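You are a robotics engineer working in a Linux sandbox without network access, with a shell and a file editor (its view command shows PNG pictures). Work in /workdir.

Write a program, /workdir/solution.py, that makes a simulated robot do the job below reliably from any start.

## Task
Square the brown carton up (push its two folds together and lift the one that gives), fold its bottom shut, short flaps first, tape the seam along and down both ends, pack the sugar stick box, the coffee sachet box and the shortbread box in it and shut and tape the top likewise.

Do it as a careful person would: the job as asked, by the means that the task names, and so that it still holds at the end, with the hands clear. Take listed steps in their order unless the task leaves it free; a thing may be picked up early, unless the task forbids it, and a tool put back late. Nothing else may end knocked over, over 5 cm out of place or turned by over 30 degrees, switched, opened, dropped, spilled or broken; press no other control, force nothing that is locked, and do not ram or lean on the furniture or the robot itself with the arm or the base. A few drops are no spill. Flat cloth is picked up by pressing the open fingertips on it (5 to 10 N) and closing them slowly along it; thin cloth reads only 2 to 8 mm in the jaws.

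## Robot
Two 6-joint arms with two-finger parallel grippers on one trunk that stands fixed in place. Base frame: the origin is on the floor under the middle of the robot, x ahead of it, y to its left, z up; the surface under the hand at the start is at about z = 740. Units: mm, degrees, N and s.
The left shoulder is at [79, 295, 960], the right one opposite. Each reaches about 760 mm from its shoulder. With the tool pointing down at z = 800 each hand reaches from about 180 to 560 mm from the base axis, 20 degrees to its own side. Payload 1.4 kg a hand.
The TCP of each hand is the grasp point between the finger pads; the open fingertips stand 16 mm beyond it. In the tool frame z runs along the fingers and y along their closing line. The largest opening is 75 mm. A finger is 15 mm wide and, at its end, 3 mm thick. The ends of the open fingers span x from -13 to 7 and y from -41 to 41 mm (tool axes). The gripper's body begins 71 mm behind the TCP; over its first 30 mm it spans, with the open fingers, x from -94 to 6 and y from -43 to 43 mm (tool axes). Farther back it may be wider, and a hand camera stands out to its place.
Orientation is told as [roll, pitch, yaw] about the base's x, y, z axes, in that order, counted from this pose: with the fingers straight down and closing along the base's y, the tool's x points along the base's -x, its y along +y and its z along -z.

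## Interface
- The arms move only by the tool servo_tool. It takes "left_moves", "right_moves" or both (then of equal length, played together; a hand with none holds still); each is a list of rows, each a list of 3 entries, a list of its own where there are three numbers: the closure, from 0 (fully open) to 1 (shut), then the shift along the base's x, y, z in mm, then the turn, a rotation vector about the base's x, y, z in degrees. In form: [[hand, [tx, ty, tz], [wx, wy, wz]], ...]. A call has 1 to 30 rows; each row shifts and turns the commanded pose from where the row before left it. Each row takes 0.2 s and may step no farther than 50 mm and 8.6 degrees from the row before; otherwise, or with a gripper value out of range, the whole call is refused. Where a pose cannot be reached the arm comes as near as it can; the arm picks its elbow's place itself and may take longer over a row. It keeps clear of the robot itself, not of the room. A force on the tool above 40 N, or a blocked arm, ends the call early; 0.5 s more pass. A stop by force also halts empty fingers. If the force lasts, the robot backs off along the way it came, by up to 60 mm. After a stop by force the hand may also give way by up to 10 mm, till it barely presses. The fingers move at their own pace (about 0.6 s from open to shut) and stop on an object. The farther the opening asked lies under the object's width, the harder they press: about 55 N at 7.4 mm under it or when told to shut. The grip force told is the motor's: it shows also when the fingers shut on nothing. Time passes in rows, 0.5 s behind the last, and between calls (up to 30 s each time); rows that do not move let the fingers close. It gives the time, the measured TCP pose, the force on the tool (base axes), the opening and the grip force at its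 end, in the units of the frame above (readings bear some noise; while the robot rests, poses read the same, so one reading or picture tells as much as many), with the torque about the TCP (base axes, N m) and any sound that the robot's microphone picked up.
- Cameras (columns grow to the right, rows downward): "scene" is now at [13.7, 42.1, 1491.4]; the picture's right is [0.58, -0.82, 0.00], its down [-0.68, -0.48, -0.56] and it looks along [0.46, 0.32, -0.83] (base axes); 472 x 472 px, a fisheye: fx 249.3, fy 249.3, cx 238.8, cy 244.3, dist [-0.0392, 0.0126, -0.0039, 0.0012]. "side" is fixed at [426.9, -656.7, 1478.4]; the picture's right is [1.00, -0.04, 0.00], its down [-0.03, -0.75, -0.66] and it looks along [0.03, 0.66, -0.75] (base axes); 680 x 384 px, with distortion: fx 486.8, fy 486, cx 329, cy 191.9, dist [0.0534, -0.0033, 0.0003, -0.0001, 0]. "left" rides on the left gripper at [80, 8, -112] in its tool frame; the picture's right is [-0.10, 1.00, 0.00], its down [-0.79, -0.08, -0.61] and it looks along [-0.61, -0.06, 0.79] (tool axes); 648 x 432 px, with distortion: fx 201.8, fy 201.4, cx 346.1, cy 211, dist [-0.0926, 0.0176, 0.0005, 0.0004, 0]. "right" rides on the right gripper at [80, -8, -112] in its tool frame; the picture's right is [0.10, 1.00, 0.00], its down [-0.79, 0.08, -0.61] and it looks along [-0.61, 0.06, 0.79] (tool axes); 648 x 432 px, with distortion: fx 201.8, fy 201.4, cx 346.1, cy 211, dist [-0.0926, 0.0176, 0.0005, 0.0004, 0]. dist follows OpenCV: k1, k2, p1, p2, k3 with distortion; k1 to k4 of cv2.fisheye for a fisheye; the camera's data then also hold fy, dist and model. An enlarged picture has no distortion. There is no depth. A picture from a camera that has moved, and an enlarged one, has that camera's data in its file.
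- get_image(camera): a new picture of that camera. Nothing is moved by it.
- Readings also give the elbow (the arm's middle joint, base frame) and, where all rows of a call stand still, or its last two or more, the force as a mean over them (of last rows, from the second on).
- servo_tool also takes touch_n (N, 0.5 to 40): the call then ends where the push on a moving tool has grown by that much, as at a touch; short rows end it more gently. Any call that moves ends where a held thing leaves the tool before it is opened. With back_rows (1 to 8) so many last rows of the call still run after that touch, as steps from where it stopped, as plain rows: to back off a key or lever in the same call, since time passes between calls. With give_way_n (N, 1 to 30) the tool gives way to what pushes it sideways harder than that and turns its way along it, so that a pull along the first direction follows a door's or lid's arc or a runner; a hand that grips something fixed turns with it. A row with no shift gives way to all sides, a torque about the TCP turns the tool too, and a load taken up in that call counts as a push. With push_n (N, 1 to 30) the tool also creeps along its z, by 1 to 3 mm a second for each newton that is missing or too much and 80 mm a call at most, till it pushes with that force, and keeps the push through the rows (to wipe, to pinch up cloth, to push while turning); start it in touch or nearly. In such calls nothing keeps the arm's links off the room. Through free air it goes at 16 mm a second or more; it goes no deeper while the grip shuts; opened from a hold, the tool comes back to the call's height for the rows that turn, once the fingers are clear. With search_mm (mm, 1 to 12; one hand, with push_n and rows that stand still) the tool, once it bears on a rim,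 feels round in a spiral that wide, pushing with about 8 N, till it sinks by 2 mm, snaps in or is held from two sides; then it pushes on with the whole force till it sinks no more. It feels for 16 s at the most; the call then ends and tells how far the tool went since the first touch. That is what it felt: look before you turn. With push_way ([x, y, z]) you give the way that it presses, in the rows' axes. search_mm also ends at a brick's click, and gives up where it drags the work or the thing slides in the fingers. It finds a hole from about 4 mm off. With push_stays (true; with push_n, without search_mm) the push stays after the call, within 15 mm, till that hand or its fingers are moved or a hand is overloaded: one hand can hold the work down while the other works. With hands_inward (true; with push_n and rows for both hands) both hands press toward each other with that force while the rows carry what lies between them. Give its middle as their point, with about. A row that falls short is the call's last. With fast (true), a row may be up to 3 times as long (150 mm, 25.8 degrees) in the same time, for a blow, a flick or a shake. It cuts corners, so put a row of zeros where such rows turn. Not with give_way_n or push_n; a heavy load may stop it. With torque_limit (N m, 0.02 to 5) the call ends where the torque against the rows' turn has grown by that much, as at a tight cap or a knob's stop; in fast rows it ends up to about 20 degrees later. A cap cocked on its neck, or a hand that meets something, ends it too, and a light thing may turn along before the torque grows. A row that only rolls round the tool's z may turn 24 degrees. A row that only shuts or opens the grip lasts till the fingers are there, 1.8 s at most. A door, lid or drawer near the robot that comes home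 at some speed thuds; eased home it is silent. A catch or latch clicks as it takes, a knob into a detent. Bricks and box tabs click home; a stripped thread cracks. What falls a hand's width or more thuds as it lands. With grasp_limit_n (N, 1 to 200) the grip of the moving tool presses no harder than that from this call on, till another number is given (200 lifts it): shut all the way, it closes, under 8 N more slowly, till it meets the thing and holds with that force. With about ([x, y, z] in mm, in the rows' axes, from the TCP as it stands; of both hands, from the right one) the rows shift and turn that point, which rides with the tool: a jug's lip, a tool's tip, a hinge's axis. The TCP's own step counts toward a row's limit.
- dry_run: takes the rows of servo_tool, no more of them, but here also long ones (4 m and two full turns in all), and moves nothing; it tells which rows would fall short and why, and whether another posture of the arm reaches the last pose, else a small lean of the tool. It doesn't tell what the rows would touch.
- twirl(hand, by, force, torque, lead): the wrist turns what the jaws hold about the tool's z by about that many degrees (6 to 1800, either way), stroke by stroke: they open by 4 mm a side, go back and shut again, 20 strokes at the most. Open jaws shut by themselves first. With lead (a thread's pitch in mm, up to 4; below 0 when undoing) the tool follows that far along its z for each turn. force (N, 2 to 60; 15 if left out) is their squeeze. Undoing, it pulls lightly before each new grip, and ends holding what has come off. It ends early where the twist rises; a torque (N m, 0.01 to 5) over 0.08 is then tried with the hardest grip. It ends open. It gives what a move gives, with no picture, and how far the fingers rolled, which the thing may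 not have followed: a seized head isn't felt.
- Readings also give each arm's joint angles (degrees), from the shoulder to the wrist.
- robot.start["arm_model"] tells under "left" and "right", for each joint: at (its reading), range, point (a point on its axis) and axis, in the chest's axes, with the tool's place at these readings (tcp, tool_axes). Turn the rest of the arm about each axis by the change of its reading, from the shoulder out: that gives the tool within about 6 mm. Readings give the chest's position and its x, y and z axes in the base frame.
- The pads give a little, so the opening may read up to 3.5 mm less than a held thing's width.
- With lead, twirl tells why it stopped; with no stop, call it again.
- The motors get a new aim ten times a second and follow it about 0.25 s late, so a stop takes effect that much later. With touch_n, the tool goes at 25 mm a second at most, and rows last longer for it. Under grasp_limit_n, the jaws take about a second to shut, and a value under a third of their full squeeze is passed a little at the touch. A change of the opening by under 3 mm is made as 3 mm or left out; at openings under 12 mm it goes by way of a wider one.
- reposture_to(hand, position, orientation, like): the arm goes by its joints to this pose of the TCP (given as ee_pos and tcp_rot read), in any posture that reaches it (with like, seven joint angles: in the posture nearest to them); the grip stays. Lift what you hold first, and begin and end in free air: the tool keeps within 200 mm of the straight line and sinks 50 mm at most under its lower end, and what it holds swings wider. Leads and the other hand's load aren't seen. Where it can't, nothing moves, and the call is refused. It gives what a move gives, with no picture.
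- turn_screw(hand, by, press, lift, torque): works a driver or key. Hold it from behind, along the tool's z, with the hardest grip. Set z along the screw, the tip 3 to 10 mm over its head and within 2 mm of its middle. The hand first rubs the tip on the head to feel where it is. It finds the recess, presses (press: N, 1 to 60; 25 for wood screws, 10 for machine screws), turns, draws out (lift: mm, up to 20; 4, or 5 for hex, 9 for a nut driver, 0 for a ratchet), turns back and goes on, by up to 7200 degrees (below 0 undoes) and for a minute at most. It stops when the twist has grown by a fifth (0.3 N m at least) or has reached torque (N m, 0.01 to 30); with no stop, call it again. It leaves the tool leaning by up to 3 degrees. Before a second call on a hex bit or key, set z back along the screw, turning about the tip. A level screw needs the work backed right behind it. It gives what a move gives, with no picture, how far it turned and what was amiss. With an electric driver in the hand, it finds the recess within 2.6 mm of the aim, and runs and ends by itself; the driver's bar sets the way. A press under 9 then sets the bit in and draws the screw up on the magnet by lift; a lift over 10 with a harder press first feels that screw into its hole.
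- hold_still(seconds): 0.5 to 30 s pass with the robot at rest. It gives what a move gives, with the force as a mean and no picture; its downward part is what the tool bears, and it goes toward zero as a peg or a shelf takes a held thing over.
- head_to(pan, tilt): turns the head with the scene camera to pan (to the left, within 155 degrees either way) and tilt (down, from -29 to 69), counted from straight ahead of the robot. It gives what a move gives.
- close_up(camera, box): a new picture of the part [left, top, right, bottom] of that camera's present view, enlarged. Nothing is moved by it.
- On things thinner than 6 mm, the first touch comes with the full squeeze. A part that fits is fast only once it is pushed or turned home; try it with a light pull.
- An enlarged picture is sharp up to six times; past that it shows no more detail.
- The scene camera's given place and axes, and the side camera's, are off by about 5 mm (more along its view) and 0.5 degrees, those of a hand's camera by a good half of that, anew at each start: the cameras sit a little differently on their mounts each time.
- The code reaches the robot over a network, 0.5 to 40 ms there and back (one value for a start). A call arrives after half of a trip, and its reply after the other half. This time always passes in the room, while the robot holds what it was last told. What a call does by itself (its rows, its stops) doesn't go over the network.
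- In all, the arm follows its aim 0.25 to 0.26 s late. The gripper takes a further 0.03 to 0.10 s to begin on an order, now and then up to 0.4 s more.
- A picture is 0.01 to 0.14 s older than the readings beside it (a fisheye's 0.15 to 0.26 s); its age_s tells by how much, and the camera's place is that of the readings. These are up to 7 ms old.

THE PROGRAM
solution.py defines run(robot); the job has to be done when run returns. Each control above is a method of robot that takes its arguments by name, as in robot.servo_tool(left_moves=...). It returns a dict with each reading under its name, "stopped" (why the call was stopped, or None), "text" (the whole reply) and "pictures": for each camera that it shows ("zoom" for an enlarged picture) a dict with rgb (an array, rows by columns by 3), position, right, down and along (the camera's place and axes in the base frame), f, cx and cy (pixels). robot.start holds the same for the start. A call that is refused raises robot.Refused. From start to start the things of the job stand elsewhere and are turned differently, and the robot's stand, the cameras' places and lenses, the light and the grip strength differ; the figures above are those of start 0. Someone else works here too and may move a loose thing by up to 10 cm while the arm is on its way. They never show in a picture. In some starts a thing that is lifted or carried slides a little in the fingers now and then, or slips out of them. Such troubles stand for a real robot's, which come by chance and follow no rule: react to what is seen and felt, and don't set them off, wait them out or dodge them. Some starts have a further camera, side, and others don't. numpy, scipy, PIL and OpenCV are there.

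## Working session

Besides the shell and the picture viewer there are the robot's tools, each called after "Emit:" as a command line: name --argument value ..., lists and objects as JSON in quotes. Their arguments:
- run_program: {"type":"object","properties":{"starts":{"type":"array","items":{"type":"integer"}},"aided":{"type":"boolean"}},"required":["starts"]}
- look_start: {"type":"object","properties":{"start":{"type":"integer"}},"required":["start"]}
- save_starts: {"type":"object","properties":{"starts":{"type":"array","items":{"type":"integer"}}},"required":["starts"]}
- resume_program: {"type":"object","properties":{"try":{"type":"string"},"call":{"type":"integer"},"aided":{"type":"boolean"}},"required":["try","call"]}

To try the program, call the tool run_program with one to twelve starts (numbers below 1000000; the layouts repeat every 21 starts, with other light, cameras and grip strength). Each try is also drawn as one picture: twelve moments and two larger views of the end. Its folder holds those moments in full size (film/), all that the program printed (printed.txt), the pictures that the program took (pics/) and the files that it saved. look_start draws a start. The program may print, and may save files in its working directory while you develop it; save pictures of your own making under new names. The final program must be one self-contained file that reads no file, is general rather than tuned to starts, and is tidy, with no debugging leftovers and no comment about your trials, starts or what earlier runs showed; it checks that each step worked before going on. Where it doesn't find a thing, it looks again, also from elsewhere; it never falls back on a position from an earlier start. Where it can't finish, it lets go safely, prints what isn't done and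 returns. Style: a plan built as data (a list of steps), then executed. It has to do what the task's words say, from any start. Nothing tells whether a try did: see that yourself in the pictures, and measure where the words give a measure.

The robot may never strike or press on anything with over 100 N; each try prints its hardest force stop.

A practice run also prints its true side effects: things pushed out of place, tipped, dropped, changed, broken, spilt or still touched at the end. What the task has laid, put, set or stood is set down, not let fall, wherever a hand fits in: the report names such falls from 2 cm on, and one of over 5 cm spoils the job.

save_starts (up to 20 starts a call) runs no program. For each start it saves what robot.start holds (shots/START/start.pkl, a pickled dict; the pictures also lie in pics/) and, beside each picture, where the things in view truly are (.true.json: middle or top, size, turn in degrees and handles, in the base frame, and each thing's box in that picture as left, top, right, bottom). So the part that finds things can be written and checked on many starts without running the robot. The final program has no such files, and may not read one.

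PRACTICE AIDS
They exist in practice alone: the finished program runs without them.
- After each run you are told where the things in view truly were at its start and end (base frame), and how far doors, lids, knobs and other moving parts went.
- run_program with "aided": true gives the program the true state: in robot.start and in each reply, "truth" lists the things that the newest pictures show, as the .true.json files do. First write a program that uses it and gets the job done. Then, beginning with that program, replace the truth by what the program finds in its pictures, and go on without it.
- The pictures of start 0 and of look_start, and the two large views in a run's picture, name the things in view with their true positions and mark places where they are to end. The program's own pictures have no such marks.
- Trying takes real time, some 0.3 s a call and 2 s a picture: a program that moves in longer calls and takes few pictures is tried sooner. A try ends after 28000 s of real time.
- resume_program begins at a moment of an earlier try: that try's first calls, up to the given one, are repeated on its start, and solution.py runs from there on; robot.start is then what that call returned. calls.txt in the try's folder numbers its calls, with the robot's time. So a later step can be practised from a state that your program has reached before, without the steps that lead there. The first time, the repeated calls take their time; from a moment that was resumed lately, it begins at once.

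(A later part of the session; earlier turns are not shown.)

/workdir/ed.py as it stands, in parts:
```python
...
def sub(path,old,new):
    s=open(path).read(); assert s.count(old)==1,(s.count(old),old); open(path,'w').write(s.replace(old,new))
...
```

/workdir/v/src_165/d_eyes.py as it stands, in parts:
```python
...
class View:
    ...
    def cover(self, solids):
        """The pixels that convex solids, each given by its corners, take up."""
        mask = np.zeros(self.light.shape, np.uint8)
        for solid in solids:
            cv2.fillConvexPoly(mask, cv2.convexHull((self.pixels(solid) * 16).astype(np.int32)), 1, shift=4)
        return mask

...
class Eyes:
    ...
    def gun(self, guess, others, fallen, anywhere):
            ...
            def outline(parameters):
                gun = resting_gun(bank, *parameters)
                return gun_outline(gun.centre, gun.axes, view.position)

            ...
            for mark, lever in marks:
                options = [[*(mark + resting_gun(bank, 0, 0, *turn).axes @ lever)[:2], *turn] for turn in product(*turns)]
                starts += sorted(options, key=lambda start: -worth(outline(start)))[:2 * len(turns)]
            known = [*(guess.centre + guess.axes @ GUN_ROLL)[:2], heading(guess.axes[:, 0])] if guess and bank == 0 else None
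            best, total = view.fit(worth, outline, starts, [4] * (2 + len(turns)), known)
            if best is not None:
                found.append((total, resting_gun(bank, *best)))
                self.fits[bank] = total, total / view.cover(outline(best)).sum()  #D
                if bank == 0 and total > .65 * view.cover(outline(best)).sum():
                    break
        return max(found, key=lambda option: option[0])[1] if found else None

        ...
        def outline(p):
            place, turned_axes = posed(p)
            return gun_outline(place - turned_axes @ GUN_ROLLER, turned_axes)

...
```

View /workdir/v/a.png

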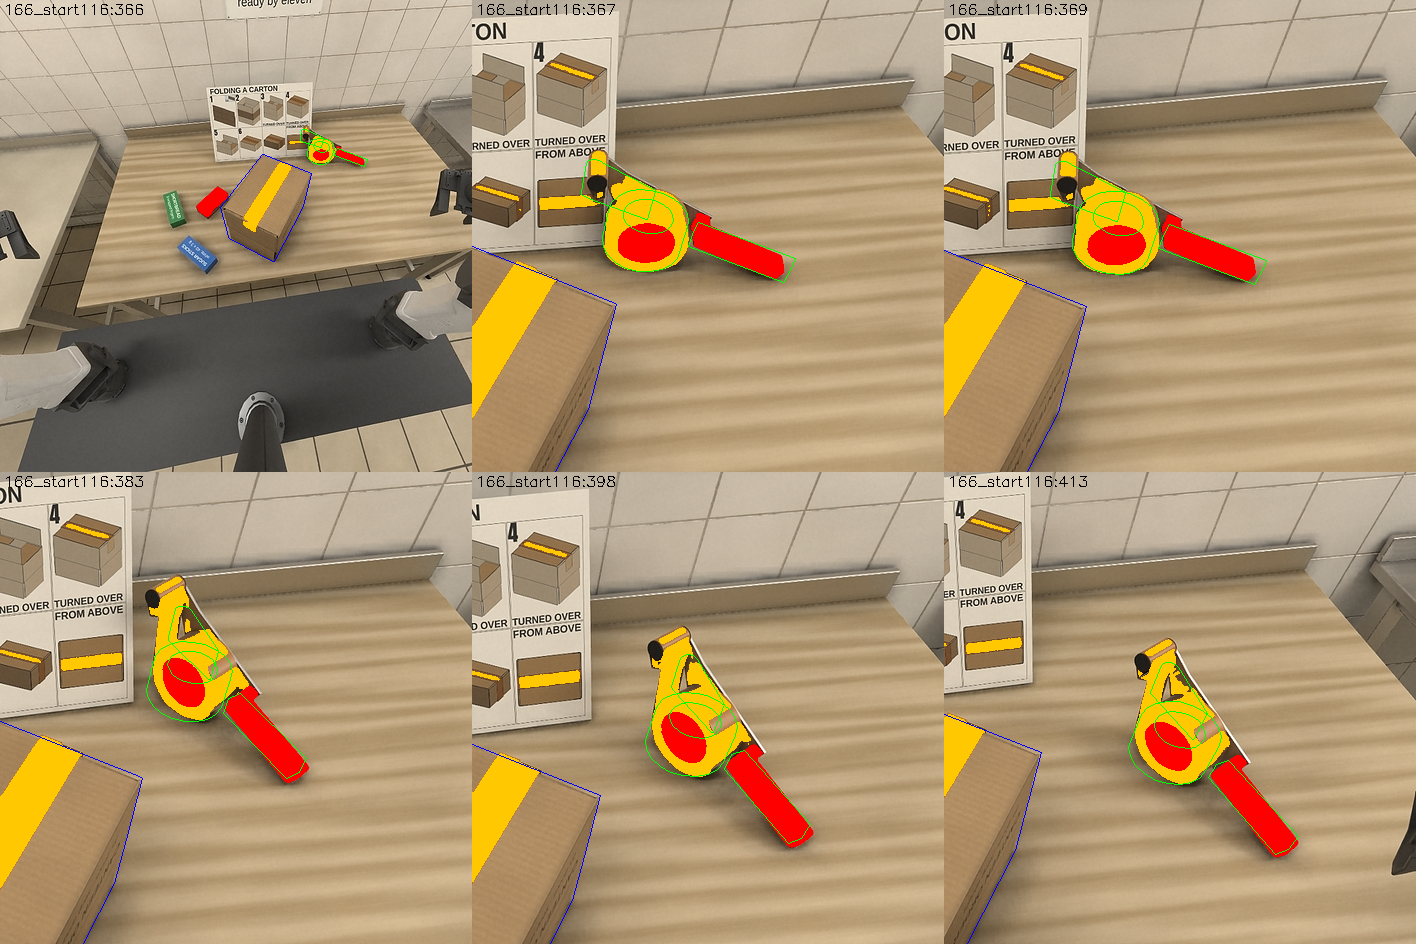

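```bash
cd /workdir && cp src/d_eyes.py /tmp/d_eyes.bak && python3 - <<'E'
from ed import *
sub(E,"""                if bank == 0 and total > .65 * view.cover(outline(best)).sum():
                    break
""","")
E
(timeout 570 python3 v/g6.py 166_start116 166_start113 > v/o1.txt 2>&1 & timeout 570 python3 v/g6.py 166_start114 166_start115 > v/o2.txt 2>&1; wait); cat v/o1.txt v/o2.txt | sed 's/np.float64//g;s/166_start//' | cut -c1-150
```

```text
113 370 tilt 90 -> 90 err 10 [(0, (0.47), (0.2)), (180, (0.47), (0.22)), (90, (1.0), (0.48))] 1.9
113 371 tilt 90 -> 90 err 6 [(0, (0.36), (0.19)), (180, (0.42), (0.25)), (90, (1.0), (0.58))] 2.7
113 372 tilt 90 -> 90 err 5 [(0, (0.36), (0.19)), (180, (0.39), (0.22)), (90, (1.0), (0.58))] 2.7
113 377 tilt 176 -> 180 err 3 [(0, (0.39), (0.3)), (180, (1.0), (0.61)), (90, (0.45), (0.39))] 1.3
113 378 tilt 176 -> 180 err 3 [(0, (0.45), (0.33)), (180, (1.0), (0.76)), (90, (0.41), (0.43))] 3.2
113 379 tilt 176 -> 180 err 4 [(0, (0.44), (0.33)), (180, (1.0), (0.76)), (90, (0.42), (0.42))] 3.5
113 384 tilt 176 -> 180 err 3 [(0, (0.37), (0.28)), (180, (1.0), (0.63)), (90, (0.43), (0.37))] 1.4
113 385 tilt 176 -> 180 err 3 [(0, (0.36), (0.32)), (180, (1.0), (0.76)), (90, (0.38), (0.39))] 2.7
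113 386 tilt 176 -> 180 err 3 [(0, (0.36), (0.33)), (180, (1.0), (0.77)), (90, (0.38), (0.4))] 2.7
113 394 tilt 176 -> 180 err 3 [(0, (0.38), (0.29)), (180, (1.0), (0.64)), (90, (0.44), (0.42))] 1.9
113 395 tilt 176 -> 180 err 4 [(0, (0.35), (0.32)), (180, (1.0), (0.76)), (90, (0.41), (0.46))] 2.6
113 396 tilt 176 -> 180 err 4 [(0, (0.35), (0.32)), (180, (1.0), (0.75)), (90, (0.41), (0.46))] 2.8
113 34 rival 1.0 own 0.19 t 4.1 [[1.0, 3.3, 0.7], [1.0, 3.3, 0.7]]
116 366 tilt None -> 90 err -1 [(0, (0.77), (0.69)), (180, (0.44), (0.38)), (90, (1.0), (0.89))] 1.8
116 367 tilt None -> 90 err -1 [(0, (0.78), (0.9)), (180, (0.42), (0.48)), (90, (1.0), (1.11))] 3.0
116 368 tilt None -> 90 err -1 [(0, (0.79), (0.91)), (180, (0.42), (0.48)), (90, (1.0), (1.11))] 3.3
116 369 tilt None -> 90 err -1 [(0, (0.79), (0.9)), (180, (0.42), (0.47)), (90, (1.0), (1.11))] 3.4
116 371 tilt 90 -> 90 err 5 [(0, (0.76), (0.76)), (180, (0.44), (0.45)), (90, (1.0), (0.97))] 3.2
116 383 tilt None -> 90 err -1 [(0, (0.69), (0.9)), (180, (0.43), (0.51)), (90, (1.0), (1.06))] 3.2
116 384 tilt None -> 90 err -1 [(0, (0.73), (0.97)), (180, (0.42), (0.51)), (90, (1.0), (1.09))] 3.2
116 386 tilt 90 -> 90 err 9 [(0, (0.72), (0.86)), (180, (0.44), (0.49)), (90, (1.0), (0.98))] 4.1
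116 398 tilt None -> 90 err -1 [(0, (0.73), (0.99)), (180, (0.4), (0.49)), (90, (1.0), (1.12))] 3.3
116 399 tilt None -> 90 err -1 [(0, (0.75), (1.02)), (180, (0.41), (0.5)), (90, (1.0), (1.12))] 3.5
116 401 tilt 90 -> 90 err 8 [(0, (0.75), (0.95)), (180, (0.41), (0.48)), (90, (1.0), (1.04))] 3.2
116 413 tilt 90 -> 90 err 10 [(0, (0.77), (0.97)), (180, (0.43), (0.5)), (90, (1.0), (1.08))] 3.3
116 414 tilt 90 -> 90 err 10 [(0, (0.79), (1.01)), (180, (0.43), (0.5)), (90, (1.0), (1.08))] 3.1
116 416 tilt 90 -> 90 err 12 [(0, (0.78), (0.91)), (180, (0.42), (0.45)), (90, (1.0), (0.99))] 3.3
116 32 rival 1.0 own 0.69 t 4.1 [[1.3, 6.1, 0.5], [1.3, 6.1, 0.6]]
114 13 tilt 0 -> 0 err 8 [(0, (1.0), (1.01)), (180, (0.49), (0.45)), (90, (0.65), (0.62))] 1.8
114 379 tilt None -> 90 err -1 [(0, (0.27), (0.16)), (90, (1.0), (0.87))] 1.2
114 380 tilt None -> 90 err -1 [(90, (1.0), (0.92))] 3.4
114 381 tilt None -> 90 err -1 [(90, (1.0), (0.92))] 3.4
114 386 tilt 176 -> 180 err 7 [(180, (1.0), (0.46)), (90, (0.39), (0.17))] 1.9
114 387 tilt 176 -> 180 err 4 [(180, (1.0), (0.6)), (90, (0.45), (0.35))] 3.4
114 388 tilt 176 -> 180 err 5 [(180, (1.0), (0.59)), (90, (0.46), (0.35))] 3.4
114 396 tilt 176 -> 180 err 3 [(0, (0.39), (0.3)), (180, (1.0), (0.64)), (90, (0.45), (0.42))] 1.9
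114 397 tilt 176 -> 180 err 4 [(0, (0.35), (0.32)), (180, (1.0), (0.74)), (90, (0.41), (0.46))] 3.6
114 398 tilt 176 -> 180 err 4 [(0, (0.35), (0.32)), (180, (1.0), (0.74)), (90, (0.42), (0.46))] 3.3
114 46 rival 1.0 own 0.0 t 3.6 [[3.3, 4.9, 0.7], [3.3, 4.9, 0.7]]
115 316 tilt 176 -> 180 err 5 [(0, (0.43), (0.33)), (180, (1.0), (0.59)), (90, (0.55), (0.48))] 1.9
115 317 tilt 176 -> 180 err 3 [(0, (0.4), (0.36)), (180, (1.0), (0.75)), (90, (0.49), (0.54))] 3.4
115 318 tilt 176 -> 180 err 3 [(0, (0.4), (0.36)), (180, (1.0), (0.75)), (90, (0.49), (0.53))] 3.3
115 323 tilt 176 -> 180 err 3 [(0, (0.35), (0.25)), (180, (1.0), (0.64)), (90, (0.41), (0.35))] 1.8
115 324 tilt 176 -> 180 err 3 [(0, (0.34), (0.3)), (180, (1.0), (0.78)), (90, (0.41), (0.42))] 2.7
115 325 tilt 176 -> 180 err 3 [(0, (0.34), (0.3)), (180, (1.0), (0.78)), (90, (0.41), (0.39))] 2.4
115 333 tilt 176 -> 180 err 2 [(0, (0.36), (0.27)), (180, (1.0), (0.62)), (90, (0.43), (0.4))] 2.6
115 334 tilt 176 -> 180 err 3 [(0, (0.34), (0.31)), (180, (1.0), (0.75)), (90, (0.41), (0.45))] 3.0
115 335 tilt 176 -> 180 err 3 [(0, (0.35), (0.31)), (180, (1.0), (0.75)), (90, (0.41), (0.46))] 3.2
115 770 tilt 176 -> 180 err 4 [(0, (0.43), (0.32)), (180, (1.0), (0.72)), (90, (0.61), (0.53))] 1.3
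115 771 tilt 176 -> 180 err 2 [(0, (0.39), (0.34)), (180, (1.0), (0.86)), (90, (0.59), (0.59))] 3.3
115 772 tilt 176 -> 180 err 2 [(0, (0.39), (0.34)), (180, (1.0), (0.86)), (90, (0.59), (0.59))] 3.2
115 778 tilt 180 -> 180 err 5 [(0, (0.37), (0.26)), (180, (1.0), (0.69)), (90, (0.54), (0.45))] 1.3
115 779 tilt 180 -> 180 err 1 [(0, (0.35), (0.31)), (180, (1.0), (0.83)), (90, (0.52), (0.52))] 3.3
115 780 tilt 180 -> 180 err 1 [(0, (0.35), (0.3)), (180, (1.0), (0.83)), (90, (0.52), (0.52))] 3.2
115 788 tilt 176 -> 180 err 2 [(0, (0.37), (0.27)), (180, (1.0), (0.6)), (90, (0.44), (0.4))] 2.6
115 789 tilt 176 -> 180 err 3 [(0, (0.35), (0.31)), (180, (1.0), (0.75)), (90, (0.41), (0.46))] 3.3
115 790 tilt 176 -> 180 err 3 [(0, (0.35), (0.31)), (180, (1.0), (0.75)), (90, (0.41), (0.45))] 3.3
115 63 rival 1.0 own 0.25 t 3.4 [[1.5, 2.2, 0.6], [1.5, 2.2, 0.6]]
```

```bash
cd /workdir; ls; wc -l src/*.py; cat build.py; cat ed.py
```

```text
__pycache__
bot.py
build.py
dev.py
dry.py
dry2.py
dry3.py
ed.py
fitk.py
geo.py
gun.py
kin.py
lab.py
last.sh
lib0.py
log.txt
looks.py
mont.py
overview.py
pics
pm.py
pr.sh
raw.pkl
runs
s2.py
shots
sm.sh
solution.py
src
srch.py
srch1.py
srch2.py
st.py
start0
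stn.py
tk.sh
tp2.py
track.txt
v
vis.py
   280 src/a_geom.py
   313 src/b_arms.py
    78 src/c_things.py
   426 src/d_eyes.py
   187 src/dev_hook.py
  1092 src/e_job.py
    19 src/f_run.py
  2395 total
import sys
parts=['a_geom','b_arms','c_things','d_eyes','e_job']
def source(extra=()):
    import os
    return ''.join(open(f'/workdir/src/{p}.py').read() for p in parts+list(extra) if os.path.exists(f'/workdir/src/{p}.py'))
if __name__=='__main__':
    # build.py final | build.py dev [k=v ...]
    if sys.argv[1]=='final': s=''.join(l for l in source(['f_run']).splitlines(True) if not l.rstrip().endswith('#D'))
    else: s=source(['f_run'])+'\n\nOPT='+repr(dict(a.split('=',1) for a in sys.argv[2:]))+'\n'+open('/workdir/src/dev_hook.py').read()
    open('/workdir/solution.py','w').write(s)
    for a in sys.argv[2:]:
        if a.startswith('exp='): open('/workdir/solution.py','a').write('\n'+open(a[4:]).read())
G,B,T,E,J,R=['/workdir/src/'+p+'.py' for p in ('a_geom','b_arms','c_things','d_eyes','e_job','f_run')]
def sub(path,old,new):
    s=open(path).read(); assert s.count(old)==1,(s.count(old),old); open(path,'w').write(s.replace(old,new))
def cut(path,start,end,new=''):
    s=open(path).read(); assert s.count(start)==1,(s.count(start),start); i=s.index(start); j=s.index(end,i); open(path,'w').write(s[:i]+new+s[j:])
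```

```bash
cd /workdir; cat src/e_job.py | head -520
```

```text
# ---------------------------------------------------------------- the job

def close_to(pose, other, distance=10.0, angle=5.0):
    return np.linalg.norm(pose.p - other.p) < distance and np.linalg.norm(turn_between(pose.R, other.R)) < angle


def wedge(carton, pitch, lean):
    """Fingers coming down from over the carton's left end, closing across it."""
    return rot(carton.a, pitch) @ rot(carton.n, -lean) @ pointing(-Z, -carton.a)


def on_left_flap(carton, angle, force=0.0, gap=0.0):
    radius, pitch, lean, swing = lookup(angle, [(30, 69, 16, 38, 16), (60, 65, 14, 38, 12), (90, 62, 8, 35, 5), (120, 64, 2, 30, 0), (150, 70, 0, 26, 0)])
    return pressing(carton.flap('left'), angle, radius, 0 * Z, rot(Z, swing) @ wedge(carton, pitch, lean), force, gap, 0.75)


def on_right_flap(carton, angle, force=0.0, gap=0.0):
    direction, tilt, roll = lookup(angle, [(10, 78, 26, -62), (98, 100, 18, -75)])
    return pressing(carton.flap('right'), angle, 62, 46 * carton.n, tilted(carton.yaw + direction, tilt, roll), force, gap)


def on_front_flap(carton, angle, force=0.0, gap=0.0):
    return pressing(carton.flap('front'), angle, np.interp(angle, (30, 90), (66, 58)), 60 * carton.a, tilted(carton.yaw + 115, 42), force, gap)


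def on_back_flap(carton, angle, force=0.0, gap=0.0):
    """Parted jaws, the farther finger on the back flap and the nearer one over the front flap."""
    flap, spot = carton.flap('back'), np.array([0, 26, 14.0])
    point = flap.hinge - 75 * carton.a + 61 * flap.along(angle) + (4 + gap) * flap.outward(angle)
    return placed(point, wedge(carton, -8, 44), spot, PARTED).pushing(-flap.outward(angle) * force * 72 / 61, spot)


def over_both_flaps(carton, pitch=0.0):
    return placed(carton.on_top(-75, 0, 6), wedge(carton, pitch, 42), grip=PARTED)


def by_long_flap(carton, side, angle=0.0):
    return pinching(carton.flap(side), angle, -103 * carton.a, 68 * carton.a, 65)


def by_handle(carton, angle=0.0, side='back'):
    """The grasp on a long flap by which the open carton is held and carried."""
    return pinching(carton.flap(side), angle, -30 * carton.a, 50 * carton.a, 68)


def by_right_flap(carton, angle=0.0):
    return pinching(carton.flap('right'), angle, 0 * Z, 35 * carton.n)


def box_grasp(box, way, lean):
    """Jaws across a box, the fingers leaning along it, one way or the other."""
    along = way * box.axes[:, 0]
    R = rot(np.cross(Z, along), -lean) @ pointing(-Z, -along)
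    return Pose(box.centre + (box.size[2] / 2 - 8) * Z - 8 * along, R, OPEN)


def dragging(arm, point, force=0 * Z):
    """One fingertip of the parted jaws on top of a thing, the arm stretched as need be."""
    R, spot = tilted(heading(point - arm.base), 25, -55 * arm.sign), TIP + [0, 17 * arm.sign, 0]
    pose = arm.eased(placed(point, R, spot, 0.6), spot, 10)
    return arm.firmly(pose, force, spot, 72) if force.any() else pose


def towing(box, way, direction):
    """Where a fingertip tows a box by one end, and where its middle gets. It swings round gently, as a pull across the box would tip it."""
    axis, arm = heading(way * box.axes[:, 0]), box.size[0] / 2 - 38
    swing = np.clip(wrapped(direction - axis), -45, 45)
    point = box.centre + box.axes @ [way * arm, -way * swing / 5, box.size[2] / 2]
    for _ in range(11):
        yield point, point - arm * toward(axis)
        swing = np.clip(wrapped(direction - axis), -45, 45)
        point, axis = point + 20 * toward(axis + swing), axis + swing / 4


# where the carton is worked on and the gun is laid (x, y, yaw): with room enough, and with the instruction sheet close by
PLACES = {'squaring': [(432, -218, -78), (385, -225, -87)], 'folding': [(440, -80, -42), (408, -140, -50)],
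          'taping': [(440, -80, -35), (378, -162, -52)], 'lying': [(466, -77, -50), (432, -100, -64)],
          'packing': [(426, -62, -42), (405, -105, -47)], 'gun': [(455, -422, 55), (385, -490, 45)]}
# how far the roller lies across the seam from where the joints tell, by the gun's lean
WRIST_GIVE = [(-22, -5), (12, 0)]
# how far beside the seam the roller is aimed, try after try, until the tape is heard to take
SIDESTEPS = (0, 7, -7, 14, -14)
FACING = -8
# joint angles, like those of the job, at which each hand's camera is shown the things on the table
POSTURES = {
    'left': [(45, 55, 52, 62, 90, 40), (20, 40, 80, 40, 85, -15), (15, 30, 100, 25, 50, 5), (35, 25, 105, 15, 70, 70),
             (60, 15, 130, -30, 110, 90), (55, 20, 105, 35, 110, 40), (40, 20, 115, 10, 105, 10), (45, 25, 105, 15, 105, -45),
             (40, 5, 145, -25, 110, -5), (65, -5, 160, -25, 130, -65), (35, -10, 135, 15, 105, 15), (30, 0, 145, -15, 90, 25)],
    'right': [(-35, 40, 85, 60, 70, 80), (5, 20, 110, 25, 95, -30), (20, 25, 100, 40, 100, 0), (30, 30, 100, 0, 75, -20),
              (85, 5, 145, -40, 150, 65), (30, 40, 75, 55, 60, -100), (25, 30, 100, 45, 40, -95), (20, 35, 90, 40, 50, -55),
              (0, 40, 70, 65, 100, -65), (-20, 35, 80, 60, 60, -55), (-25, 45, 80, 30, 40, -45), (-35, 40, 85, 30, 45, -105)]}
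BRACE = 0.85
PACKING_LEAN = 22
LEANS = (PACKING_LEAN, 30, 42, 6)
# where each box goes: across the carton, how far the hand leans off the wall, and on which other box
PACKING = {'sugar stick box': (37, 8, None), 'coffee sachet box': (-33, -7, None), 'shortbread box': (-30, -4, 'coffee sachet box')}


class Job:
    def __init__(self, robot):
        self.body = Body(robot)
        self.left, self.right = self.body.arms
        self.go, self.move = self.body.go, self.body.move
        self.eyes = Eyes(self.body)
        self.room = self.carton = self.gun = self.gun_home = self.gun_hold = self.gun_in_hand = self.box_in_hand = None
        self.goods, self.packed, self.strokes = {}, {}, 0
        self.offset = self.trim = 0 * Z

    # ------------------------------------------------------------ looking and getting there

    def obstacles(self):
        things = [self.gun, *self.goods.values(), *(self.room.fixtures if self.room else [])]
        return [box for box in things if box is not None] + (self.carton.panels() if self.carton else [])

    def others(self, thing):
        return [box for box in self.obstacles() if box is not thing]

    def travel(self, arm, *goals):
        self.body.travel(arm, goals, self.obstacles())

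    def park(self, *arms):
        for arm in arms or self.body.arms:
            goal = Pose(np.array([260, -520.0 * arm.sign, 980]), tilted(-25 * arm.sign, 25), OPEN)
            if not close_to(arm.pose, goal):
                self.travel(arm, goal)

    def gripping(self, arm):
        return arm.aim.grip == SHUT and self.body.opening(arm) > 1.2

    def idle(self, arm):
        return not arm.pose.wrench.any() and not self.gripping(arm)

    def search(self, what, see, known):
        """What a look finds. Failing that, look all over the table and from elsewhere, idle hands out of the way."""
        thing = see(not known)
        for pan in (FACING, FACING + 25, FACING - 25):
            if thing is not None:
                return thing
            for arm in filter(self.idle, self.body.arms):
                self.park(arm)
            self.eyes.face(pan)
            thing = see(True)
            if pan != FACING:
                self.eyes.face(FACING)
        if thing is None:
            raise Trouble(f'the {what} is not to be seen')
        return thing

    def see_carton(self):
        self.carton = self.search('carton', partial(self.eyes.carton, self.carton), self.carton)
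        return self.carton

    def see_gun(self):
        """A gun that may have fallen is looked at again and again, each time more closely."""
        others, fallen = [*self.carton.panels(), *self.goods.values()], self.gun is None
        for _ in range(3 if fallen else 1):
            self.gun = self.search('tape gun', partial(self.eyes.gun, self.gun, others, fallen), self.gun)
        return self.gun

    def see_goods(self):
        guesses = {name: self.goods.get(name) for name in GOODS if name not in self.packed}
        self.goods = self.search(' or '.join(guesses), partial(self.eyes.goods, guesses, self.carton), all(guesses.values()))
        return self.goods

    def see_things(self):
        return np.array([thing.centre for thing in (self.see_carton(), *self.see_goods().values(), self.see_gun())])

    def approach(self, see, poses):
        """Bring hands to their poses by a thing, and follow it if it has been moved meanwhile."""
        for _ in range(5):
            thing = see()
            behind = {arm: pose for arm, pose in poses(thing).items() if not close_to(arm.pose, pose, 15, 7)}
            if not behind:
                return thing
            for arm, pose in behind.items():
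                self.travel(arm, pose)
        raise Trouble('the thing does not stay in its place')

    def rise(self, arm):
        """Lift a hand that is in or by the carton straight up over its flaps."""
        if self.carton and np.linalg.norm((arm.pose.p - self.carton.centre)[:2]) < 170:
            self.go(arm, arm.eased(arm.pose.shifted(max(0, self.carton.centre[2] + 175 - arm.pose.p[2]) * Z)))

    def let_go(self):
        """Put down what the hands hold, and take them clear."""
        for arm in self.body.arms[::-1]:
            pose, push = self.body.measured(arm).gripping(arm.aim.grip), arm.pose.wrench[:3]
            if self.body.opening(arm) < 12:
                arm.unload()
            with suppress(Trouble):
                if len(arm.load):
                    self.go(arm, arm.bearing(pose), arm.bearing(arm.eased(pose.shifted(70 * Z))))
                elif self.gripping(arm):
                    self.go(arm, pose, *[pose.gripping(HALF)] * 2, arm.eased(pose.gripping(HALF).backed(70)))
                else:
                    self.go(arm, pose, arm.eased(pose.shifted(-70 * unit(push)) if push.any() else pose.backed(70)))
                self.rise(arm)
            if len(arm.load):
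                with suppress(Trouble):
                    self.rest_gun() if arm is self.right else self.put_box(*self.box_in_hand)
        for arm in self.body.arms:
            with suppress(Trouble):
                self.park(arm)

    def together(self, stages, **options):
        """Lead both hands through stages, each of which has a pose for either."""
        self.move({arm: [stage[arm] for stage in stages] for arm in self.body.arms}, **options)

    def settle(self, arm, pose):
        """Correct the aim until the hand has really got to a pose; gives the correction."""
        shift = np.zeros(3)
        for _ in range(3):
            self.go(arm, pose.shifted(shift), step=12)
            error = pose.p - self.body.measured(arm).p
            if np.linalg.norm(error) < 4:
                break
            if np.linalg.norm(error) > 30:
                raise Trouble(f'the {arm.side} hand is held back')
            shift = shift + error
        return shift

    # ------------------------------------------------------------ holding flaps

    def shut_on_flap(self, arm, *path):
        try:
            self.go(arm, *path, grasp_limit_n=200)
        except Slipped:
            self.go(arm, path[-1], step=10)
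        if not 1.2 < self.body.opening(arm) < 6:
            raise Trouble(f'the {arm.side} hand has not got the flap (jaws at {self.body.opening(arm)} mm)')

    def take_flap(self, arm, pose):
        self.go(arm, pose.backed(45).gripping(OPEN), pose.gripping(OPEN))
        self.shut_on_flap(arm, pose.gripping(HALF), pose)

    def leave_flap(self, arm, back=80):
        pose = arm.pose.relaxed().gripping(0.55)
        self.go(arm, arm.pose.relaxed(), pose, pose, pose.backed(back))

    def bend(self, arm, grasp, start, end):
        self.go(arm, *[grasp(angle) for angle in np.linspace(start, end, 6)[1:]], turn=4.5)
        hand = self.body.measured(arm)  #D
        print('   bend', start, end, self.body.opening(arm), (hand.p - arm.pose.p).round(), np.linalg.norm(turn_between(hand.R, arm.pose.R)).round())  #D
        if not 1.2 < self.body.opening(arm) < 7.5:
            raise Trouble('the flap does not bend')

    def crease(self, side, start):
        """Bend the long flap in the left hand so far in, and for so long, that it stays half shut."""
        grasp = partial(by_long_flap, self.carton, side)
        self.bend(self.left, grasp, start, 66)
        self.carton.flaps[side] = 37.0
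        self.body.wait(10)
        self.bend(self.left, grasp, 66, 38)
        self.leave_flap(self.left, 75)

    def push_flap(self, arm, touch, start, end, brace=BRACE):
        """Push a flap over as hard as it takes, while the other hand holds the carton against a share of the push."""
        base = self.body.arms[arm is self.left]
        holding, shift, extra = base.pose, 0 * Z, 0.0
        trace = []  #D
        rest = self.body.measured(base).p
        self.go(arm, touch(start, 0, 4), step=8)
        for angle in np.linspace(start, end, round((end - start) / 12) + 1):
            for _ in range(3):
                pose = touch(angle, np.interp(angle - start, (0, 12 + start / 2, 45, 120), (3.5, 8.5, 8.5, 5)) + extra)
                against = holding.pushing(-brace * pose.wrench[:3] * [1, 1, 0], holding.R.T @ (pose.p + pose.R @ TIP - holding.p))
                self.move({arm: [pose.shifted(shift)], base: [against]}, step=10)
                lag = pose.p - self.body.measured(arm).p + self.body.measured(base).p - rest
                push = unit(pose.wrench[:3])
                behind = lag @ push
                if np.linalg.norm(lag - min(behind, 0) * push) > 35:
                    raise Trouble('the flap is stuck')
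                extra = np.clip(extra + behind / 6, -2, 5) if angle > start else 0.0
                shift = 0.8 * shift + 0.5 * (lag - behind * push)
                trace.append(round(behind))  #D
                if behind < 8:
                    break
        print('   push', start, end, trace)  #D
        self.go(base, holding)
        return shift

    # ------------------------------------------------------------ steps

    def survey(self):
        self.park()
        self.eyes.face(FACING)
        self.eyes.learn_wood()
        self.eyes.calibrate()
        self.room = self.eyes.room()
        self.see_things()
        self.gun_home = self.gun

    def calibrate_hand(self, side):
        """Learn where a hand truly is from what its camera shows in many postures."""
        body, arm = self.body, getattr(self, side)
        views, hands, before = [], [], self.see_things()
        for posture in np.array(POSTURES[side], float):
            if arm.gaps([posture], OPEN, self.obstacles()).min() > 25:
                self.travel(arm, arm.pose_at(posture, OPEN))
                body.wait(.5)
                views.append(self.eyes.hand_view(arm))
                hands.append(body.read(arm))
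        self.park(arm)
        if np.linalg.norm(self.see_things() - before, axis=1).max() > 8:
            raise Trouble('a thing has been moved meanwhile')
        fit = self.eyes.calibrate_hand(arm, views, hands, self.carton, self.goods, self.gun)
        print('   hand', side, len(views), round(fit, 2), arm.offsets, np.linalg.norm([arm.error(q)[:3] for q in arm.postures], axis=1).round())  #D
        body.resync(arm, OPEN)
        if fit < .6:
            raise Trouble(f'the {side} hand sees the things elsewhere than the head does')

    def best_grasp(self, box, leans, others):
        """The way and lean at which the left hand takes a box best, or None."""
        left, rated = self.left, []
        for way, lean in ((way, lean) for lean in leans for way in (1, -1)):
            pose = box_grasp(box, way, lean)
            reach = min(left.margin(pose.shifted(height * Z)) for height in (0, 70))
            if reach > 6:
                room = left.gaps([left.joints(pose)], OPEN, others).min()
                rated.append((min(reach, 20) + 3 * min(room, 6) - abs(lean - PACKING_LEAN) / 10, room, way, lean))
        return max(rated)[2:] if rated and max(rated)[1] > -6 else None

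    def spot(self, purpose):
        roomy, cramped = np.array(PLACES[purpose], float)
        room = min([sheet.distance(np.array([440, -200, TABLE])) for sheet in self.room.fixtures], default=np.inf)
        return roomy + (cramped - roomy) * np.interp(room, (125, 235), (1, 0))

    def place(self, purpose):
        return Carton(*self.spot(purpose), tip=90 * (purpose == 'lying'))

    def squaring_place(self):
        """The nearest place of the flat carton at which both hands have room to square it up."""
        carton, spot, slack = self.carton, self.spot('squaring'), np.array([17, 22, 2])
        x, y, yaw = np.clip([carton.x, carton.y, carton.yaw], spot - slack, spot + slack)
        return replace(carton, x=max(x, self.room.front + 100), y=y, yaw=yaw)

    def work_space(self):
        """Boxes that cover the table where the carton is going to be handled, and where goods are to be towed."""
        carton, boxes = self.carton, []
        for box in self.goods.values():
            if self.best_grasp(box, LEANS, []) is None:
                way = heading(self.left.base - box.centre)
                boxes.append(on_table(*(box.centre + 100 * toward(way))[:2], way, (200, 130, 100)))
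        if carton.corner < 60:
            place = self.squaring_place()
            stages = [carton.between(place, k) for k in (0, .5, 1)]
            boxes += [on_table(stage.x, stage.y, stage.yaw, (LENGTH + WIDTH + 20, 290, 100)) for stage in stages]
            boxes.append(on_table(*place.at(-LENGTH)[:2], place.yaw, (90, 110, 100)))
            carton = place.standing_at(place.at(-WIDTH / 2 - 14))
        if carton.tip or not carton.floored:
            boxes.append(on_table(*self.spot('packing'), (LENGTH + 90, 280, 100)))
        stages = [carton.between(self.place('folding'), k) for k in (0, .5, 1)]
        return boxes + [on_table(stage.x, stage.y, stage.yaw, (LENGTH + 50, 280, 100)) for stage in stages]

    def well_placed(self, box, others):
        return (min(space.distance(box.points(4)).min() for space in self.work_space()) > 0
                and self.best_grasp(box, [PACKING_LEAN], others) is not None)

    def free_places(self, name):
        """Places for a box where it is out of the way and easy to take, the nearest first."""
        box, others, places = self.goods[name], self.others(self.goods[name]), []
        for x in np.arange(self.room.front + 50, 600, 25):
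            for y in np.arange(100, self.room.left - 50, 25):
                for yaw in (0, -45, -90, 45):
                    place = on_table(x, y, yaw, box.size)
                    roomy = on_table(x, y, yaw, box.size + [30, 75, 0]).points(5)
                    corners = place.points()
                    if (corners[:, 0].min() > self.room.front + 20 and corners[:, 1].max() < self.room.left - 20
                            and all(other.distance(roomy).min() > 0 for other in others)):
                        places.append(place)
        places.sort(key=lambda place: np.linalg.norm(place.centre - box.centre))
        return (place for place in places if self.well_placed(replace(place, size=place.size + [30, 30, 0]), others))

    def take_box(self, name, leans):
        """Lift a box with the left hand, aiming aside if a finger lands on it; gives the lean of the grasp."""
        left = self.left

        def choice(goods):
            way_and_lean = self.best_grasp(goods[name], leans, self.others(goods[name]))
            if way_and_lean is None:
                raise Trouble(f'the {name} cannot be taken where it is')
            return way_and_lean

        def above(height, goods):
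            return {left: box_grasp(goods[name], *choice(goods)).shifted(height * Z)}

        self.approach(self.see_goods, partial(above, 75))
        for aside in (0, 10, -10, 20, -20):
            self.go(left, above(45, self.goods)[left], step=10)
            goods = self.approach(self.see_goods, partial(above, 45))
            box, (way, lean) = goods[name], choice(goods)
            pose = box_grasp(box, way, lean).shifted(aside * box.axes[:, 1])
            self.go(left, pose.shifted(45 * Z), pose, step=14)
            if self.body.measured(left).p[2] < pose.p[2] + 12:
                break
        self.go(left, pose.gripping(SHUT), grasp_limit_n=18)
        if abs(self.body.opening(left) + 2 - box.size[1:]).min() > 6:
            self.go(left, pose, pose, pose.shifted(70 * Z))
            raise Trouble(f'the left hand has not got the {name}')
        balls = box.centre + np.outer((-40, 0, 40), box.axes[:, 0])
        left.load = np.c_[(balls - pose.p) @ pose.R, [28] * 3]
        left.weight, left.mass_centre = GOODS_WEIGHT, left.load[1, :3]
        self.box_in_hand = name, self.goods.pop(name), lean
        self.go(left, left.bearing(pose.gripping(SHUT).shifted(70 * Z)), step=15)
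        return lean

    def set_box_down(self, pose, nudge=0 * Z):
        left = self.left
        pose = pose.gripping(SHUT)
        above = left.eased(pose.shifted(45 * Z), spare=16)
        shift = self.settle(left, left.bearing(above))
        self.go(left, *[left.bearing(left.eased(pose.shifted(shift + 10 * Z + way))) for way in (0, nudge)],
                left.eased(pose.shifted(shift * [1, 1, 0] + nudge - 3 * Z)), step=8)
        left.unload()
        pose = left.pose.gripping(1 - (self.body.opening(left) + 13) / JAWS)
        self.go(left, pose, pose, pose, above.gripping(pose.grip), step=12)

    def put_box(self, name, place, lean):
        """Set the box in the left hand down on the table."""
        left, poses = self.left, [box_grasp(place, way, lean) for way in (1, -1)]
        pose = max(poses, key=lambda pose: min(left.margin(pose), left.margin(pose.shifted(70 * Z))))
        self.travel(left, pose.gripping(SHUT).shifted(70 * Z))
        self.set_box_down(pose)
        self.goods[name] = place

    def drag_nearer(self, name):
        """Tow a box that is out of reach toward the left arm by a fingertip on its top."""
        def plan(goods):
            box, others, rated = goods[name], self.others(goods[name]), []
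            for arm, way, aside in product(self.body.arms, (1, -1), range(-75, 76, 15)):
                points = []
                for point, middle in towing(box, way, heading(self.left.base - box.centre) + aside):
                    if (min(arm.margin(dragging(arm, point + height * Z)) for height in (0, 50)) < 4
                            or min(other.distance(point + 8 * Z) for other in others) < 40
                            or middle[0] < self.room.front + 70 or middle[1] > self.room.left - 70):
                        break
                    points = points + [point]
                    before, after = (np.linalg.norm((place - self.left.base)[:2]) for place in (box.centre, middle))
                    if len(points) > 3 and after < before - 15:
                        stretch = np.linalg.norm(points - arm.base, axis=1).max()
                        rated.append((max(after, 500) + max(stretch, 650) + 2 * len(points), arm, points))
            if not rated:
                raise Trouble(f'the {name} is out of reach')
            return min(rated, key=lambda option: option[0])[1:]

        def waiting(goods):
            arm, points = plan(goods)
            return {arm: dragging(arm, points[0] + 50 * Z)}

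        arm, points = plan(self.approach(self.see_goods, waiting))
        shift = self.settle(arm, dragging(arm, points[0] + 25 * Z)) * [1, 1, 0]
        points = [point + shift for point in points]
        self.go(arm, dragging(arm, points[0] + 8 * Z), dragging(arm, points[0], -4 * Z), step=9)
        self.go(arm, *[dragging(arm, point, 1.5 * unit(point - last) - 4 * Z) for last, point in zip(points, points[1:])], step=12)
        self.go(arm, dragging(arm, points[-1]), dragging(arm, points[-1] + 50 * Z))

    def tidy_goods(self):
        """Move the goods that are in the carton's way or out of reach."""
        for _ in range(12):
            goods = self.see_goods()
            astray = [name for name, box in goods.items() if not self.well_placed(box, self.others(box))]
            if not astray:
                return
            astray.sort(key=lambda name: np.linalg.norm(goods[name].centre - self.left.base))
            handy = [name for name in astray if self.best_grasp(goods[name], LEANS, self.others(goods[name]))]
            name, place = next(((name, place) for name in handy for place in self.free_places(name)), (None, None))
            if name:
                self.put_box(name, place, self.take_box(name, LEANS))
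            elif handy == astray:
                raise Trouble(f'there is no room for the {astray[0]}')
            else:
                self.drag_nearer(next(name for name in astray if name not in handy))
            self.park()
        raise Trouble('the goods are not ready')

    def put_in(self, name):
        """Set a box down at the right end of the carton, clear of the left flap; gives the height at which its top then lies over the floor."""
        left, (across, roll, under) = self.left, PACKING[name]
        self.take_box(name, [PACKING_LEAN])
        carton, size, floor = self.see_carton(), GOODS[name], self.packed.get(under, 0)
        top = floor + size[1] + size[2] - self.body.opening(left) - 2

        def over(u, n, t, roll=0.0):
            return left.eased(Pose(carton.at(u, n, t), rot(carton.a, roll) @ wedge(carton, 0, PACKING_LEAN)))

        depth = -SHORT_HINGE + BOARD / 2 + floor + size[2] - 8 + abs(roll) * .45
        entry = [over(5, 0, 195), over(15, 0, 140), over(30, 0, 100), over(36, across * .5, depth + 65, roll * .5)]
        self.travel(left, left.eased(left.pose.relaxed().shifted((entry[0].p[2] + 15 - left.pose.p[2]) * Z), spare=12), entry[0])
        self.go(left, *map(left.bearing, entry[1:]), step=14)
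        self.set_box_down(over(38, across, depth, roll), 14 * carton.a)
        self.go(left, *[pose.gripping(left.pose.grip) for pose in entry[:0:-1]], over(5, 0, 175).gripping(left.pose.grip), step=16)
        self.park()
        return top

    def pack(self, name):
        top = GOODS[name][2]
        for _ in range(3):
            if self.eyes.shows_inside(self.see_carton(), name):
                self.packed[name] = top
                self.goods.pop(name, None)
                return
            self.tidy_goods()
            top = self.put_in(name)
        raise Trouble(f'the {name} is not in the carton')

    def slide_carton(self):
        """Slide the flat carton to its place under a fingertip of each hand."""
        def fingers(carton, height=0.0, press=0.0, goal=None):
            poses = {}
            for arm in self.body.arms:
                point = carton.at(120 * arm.sign) * [1, 1, 0]
                pull = 0 * Z if goal is None else goal.at(120 * arm.sign) * [1, 1, 0] - point
                poses[arm] = dragging(arm, point + (TABLE + 11 + height) * Z, 4.5 * pull / max(np.linalg.norm(pull), 10) - press * Z)
            return poses

        for _ in range(4):
            if self.see_carton().near(self.squaring_place(), 16, 4):
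                return
```

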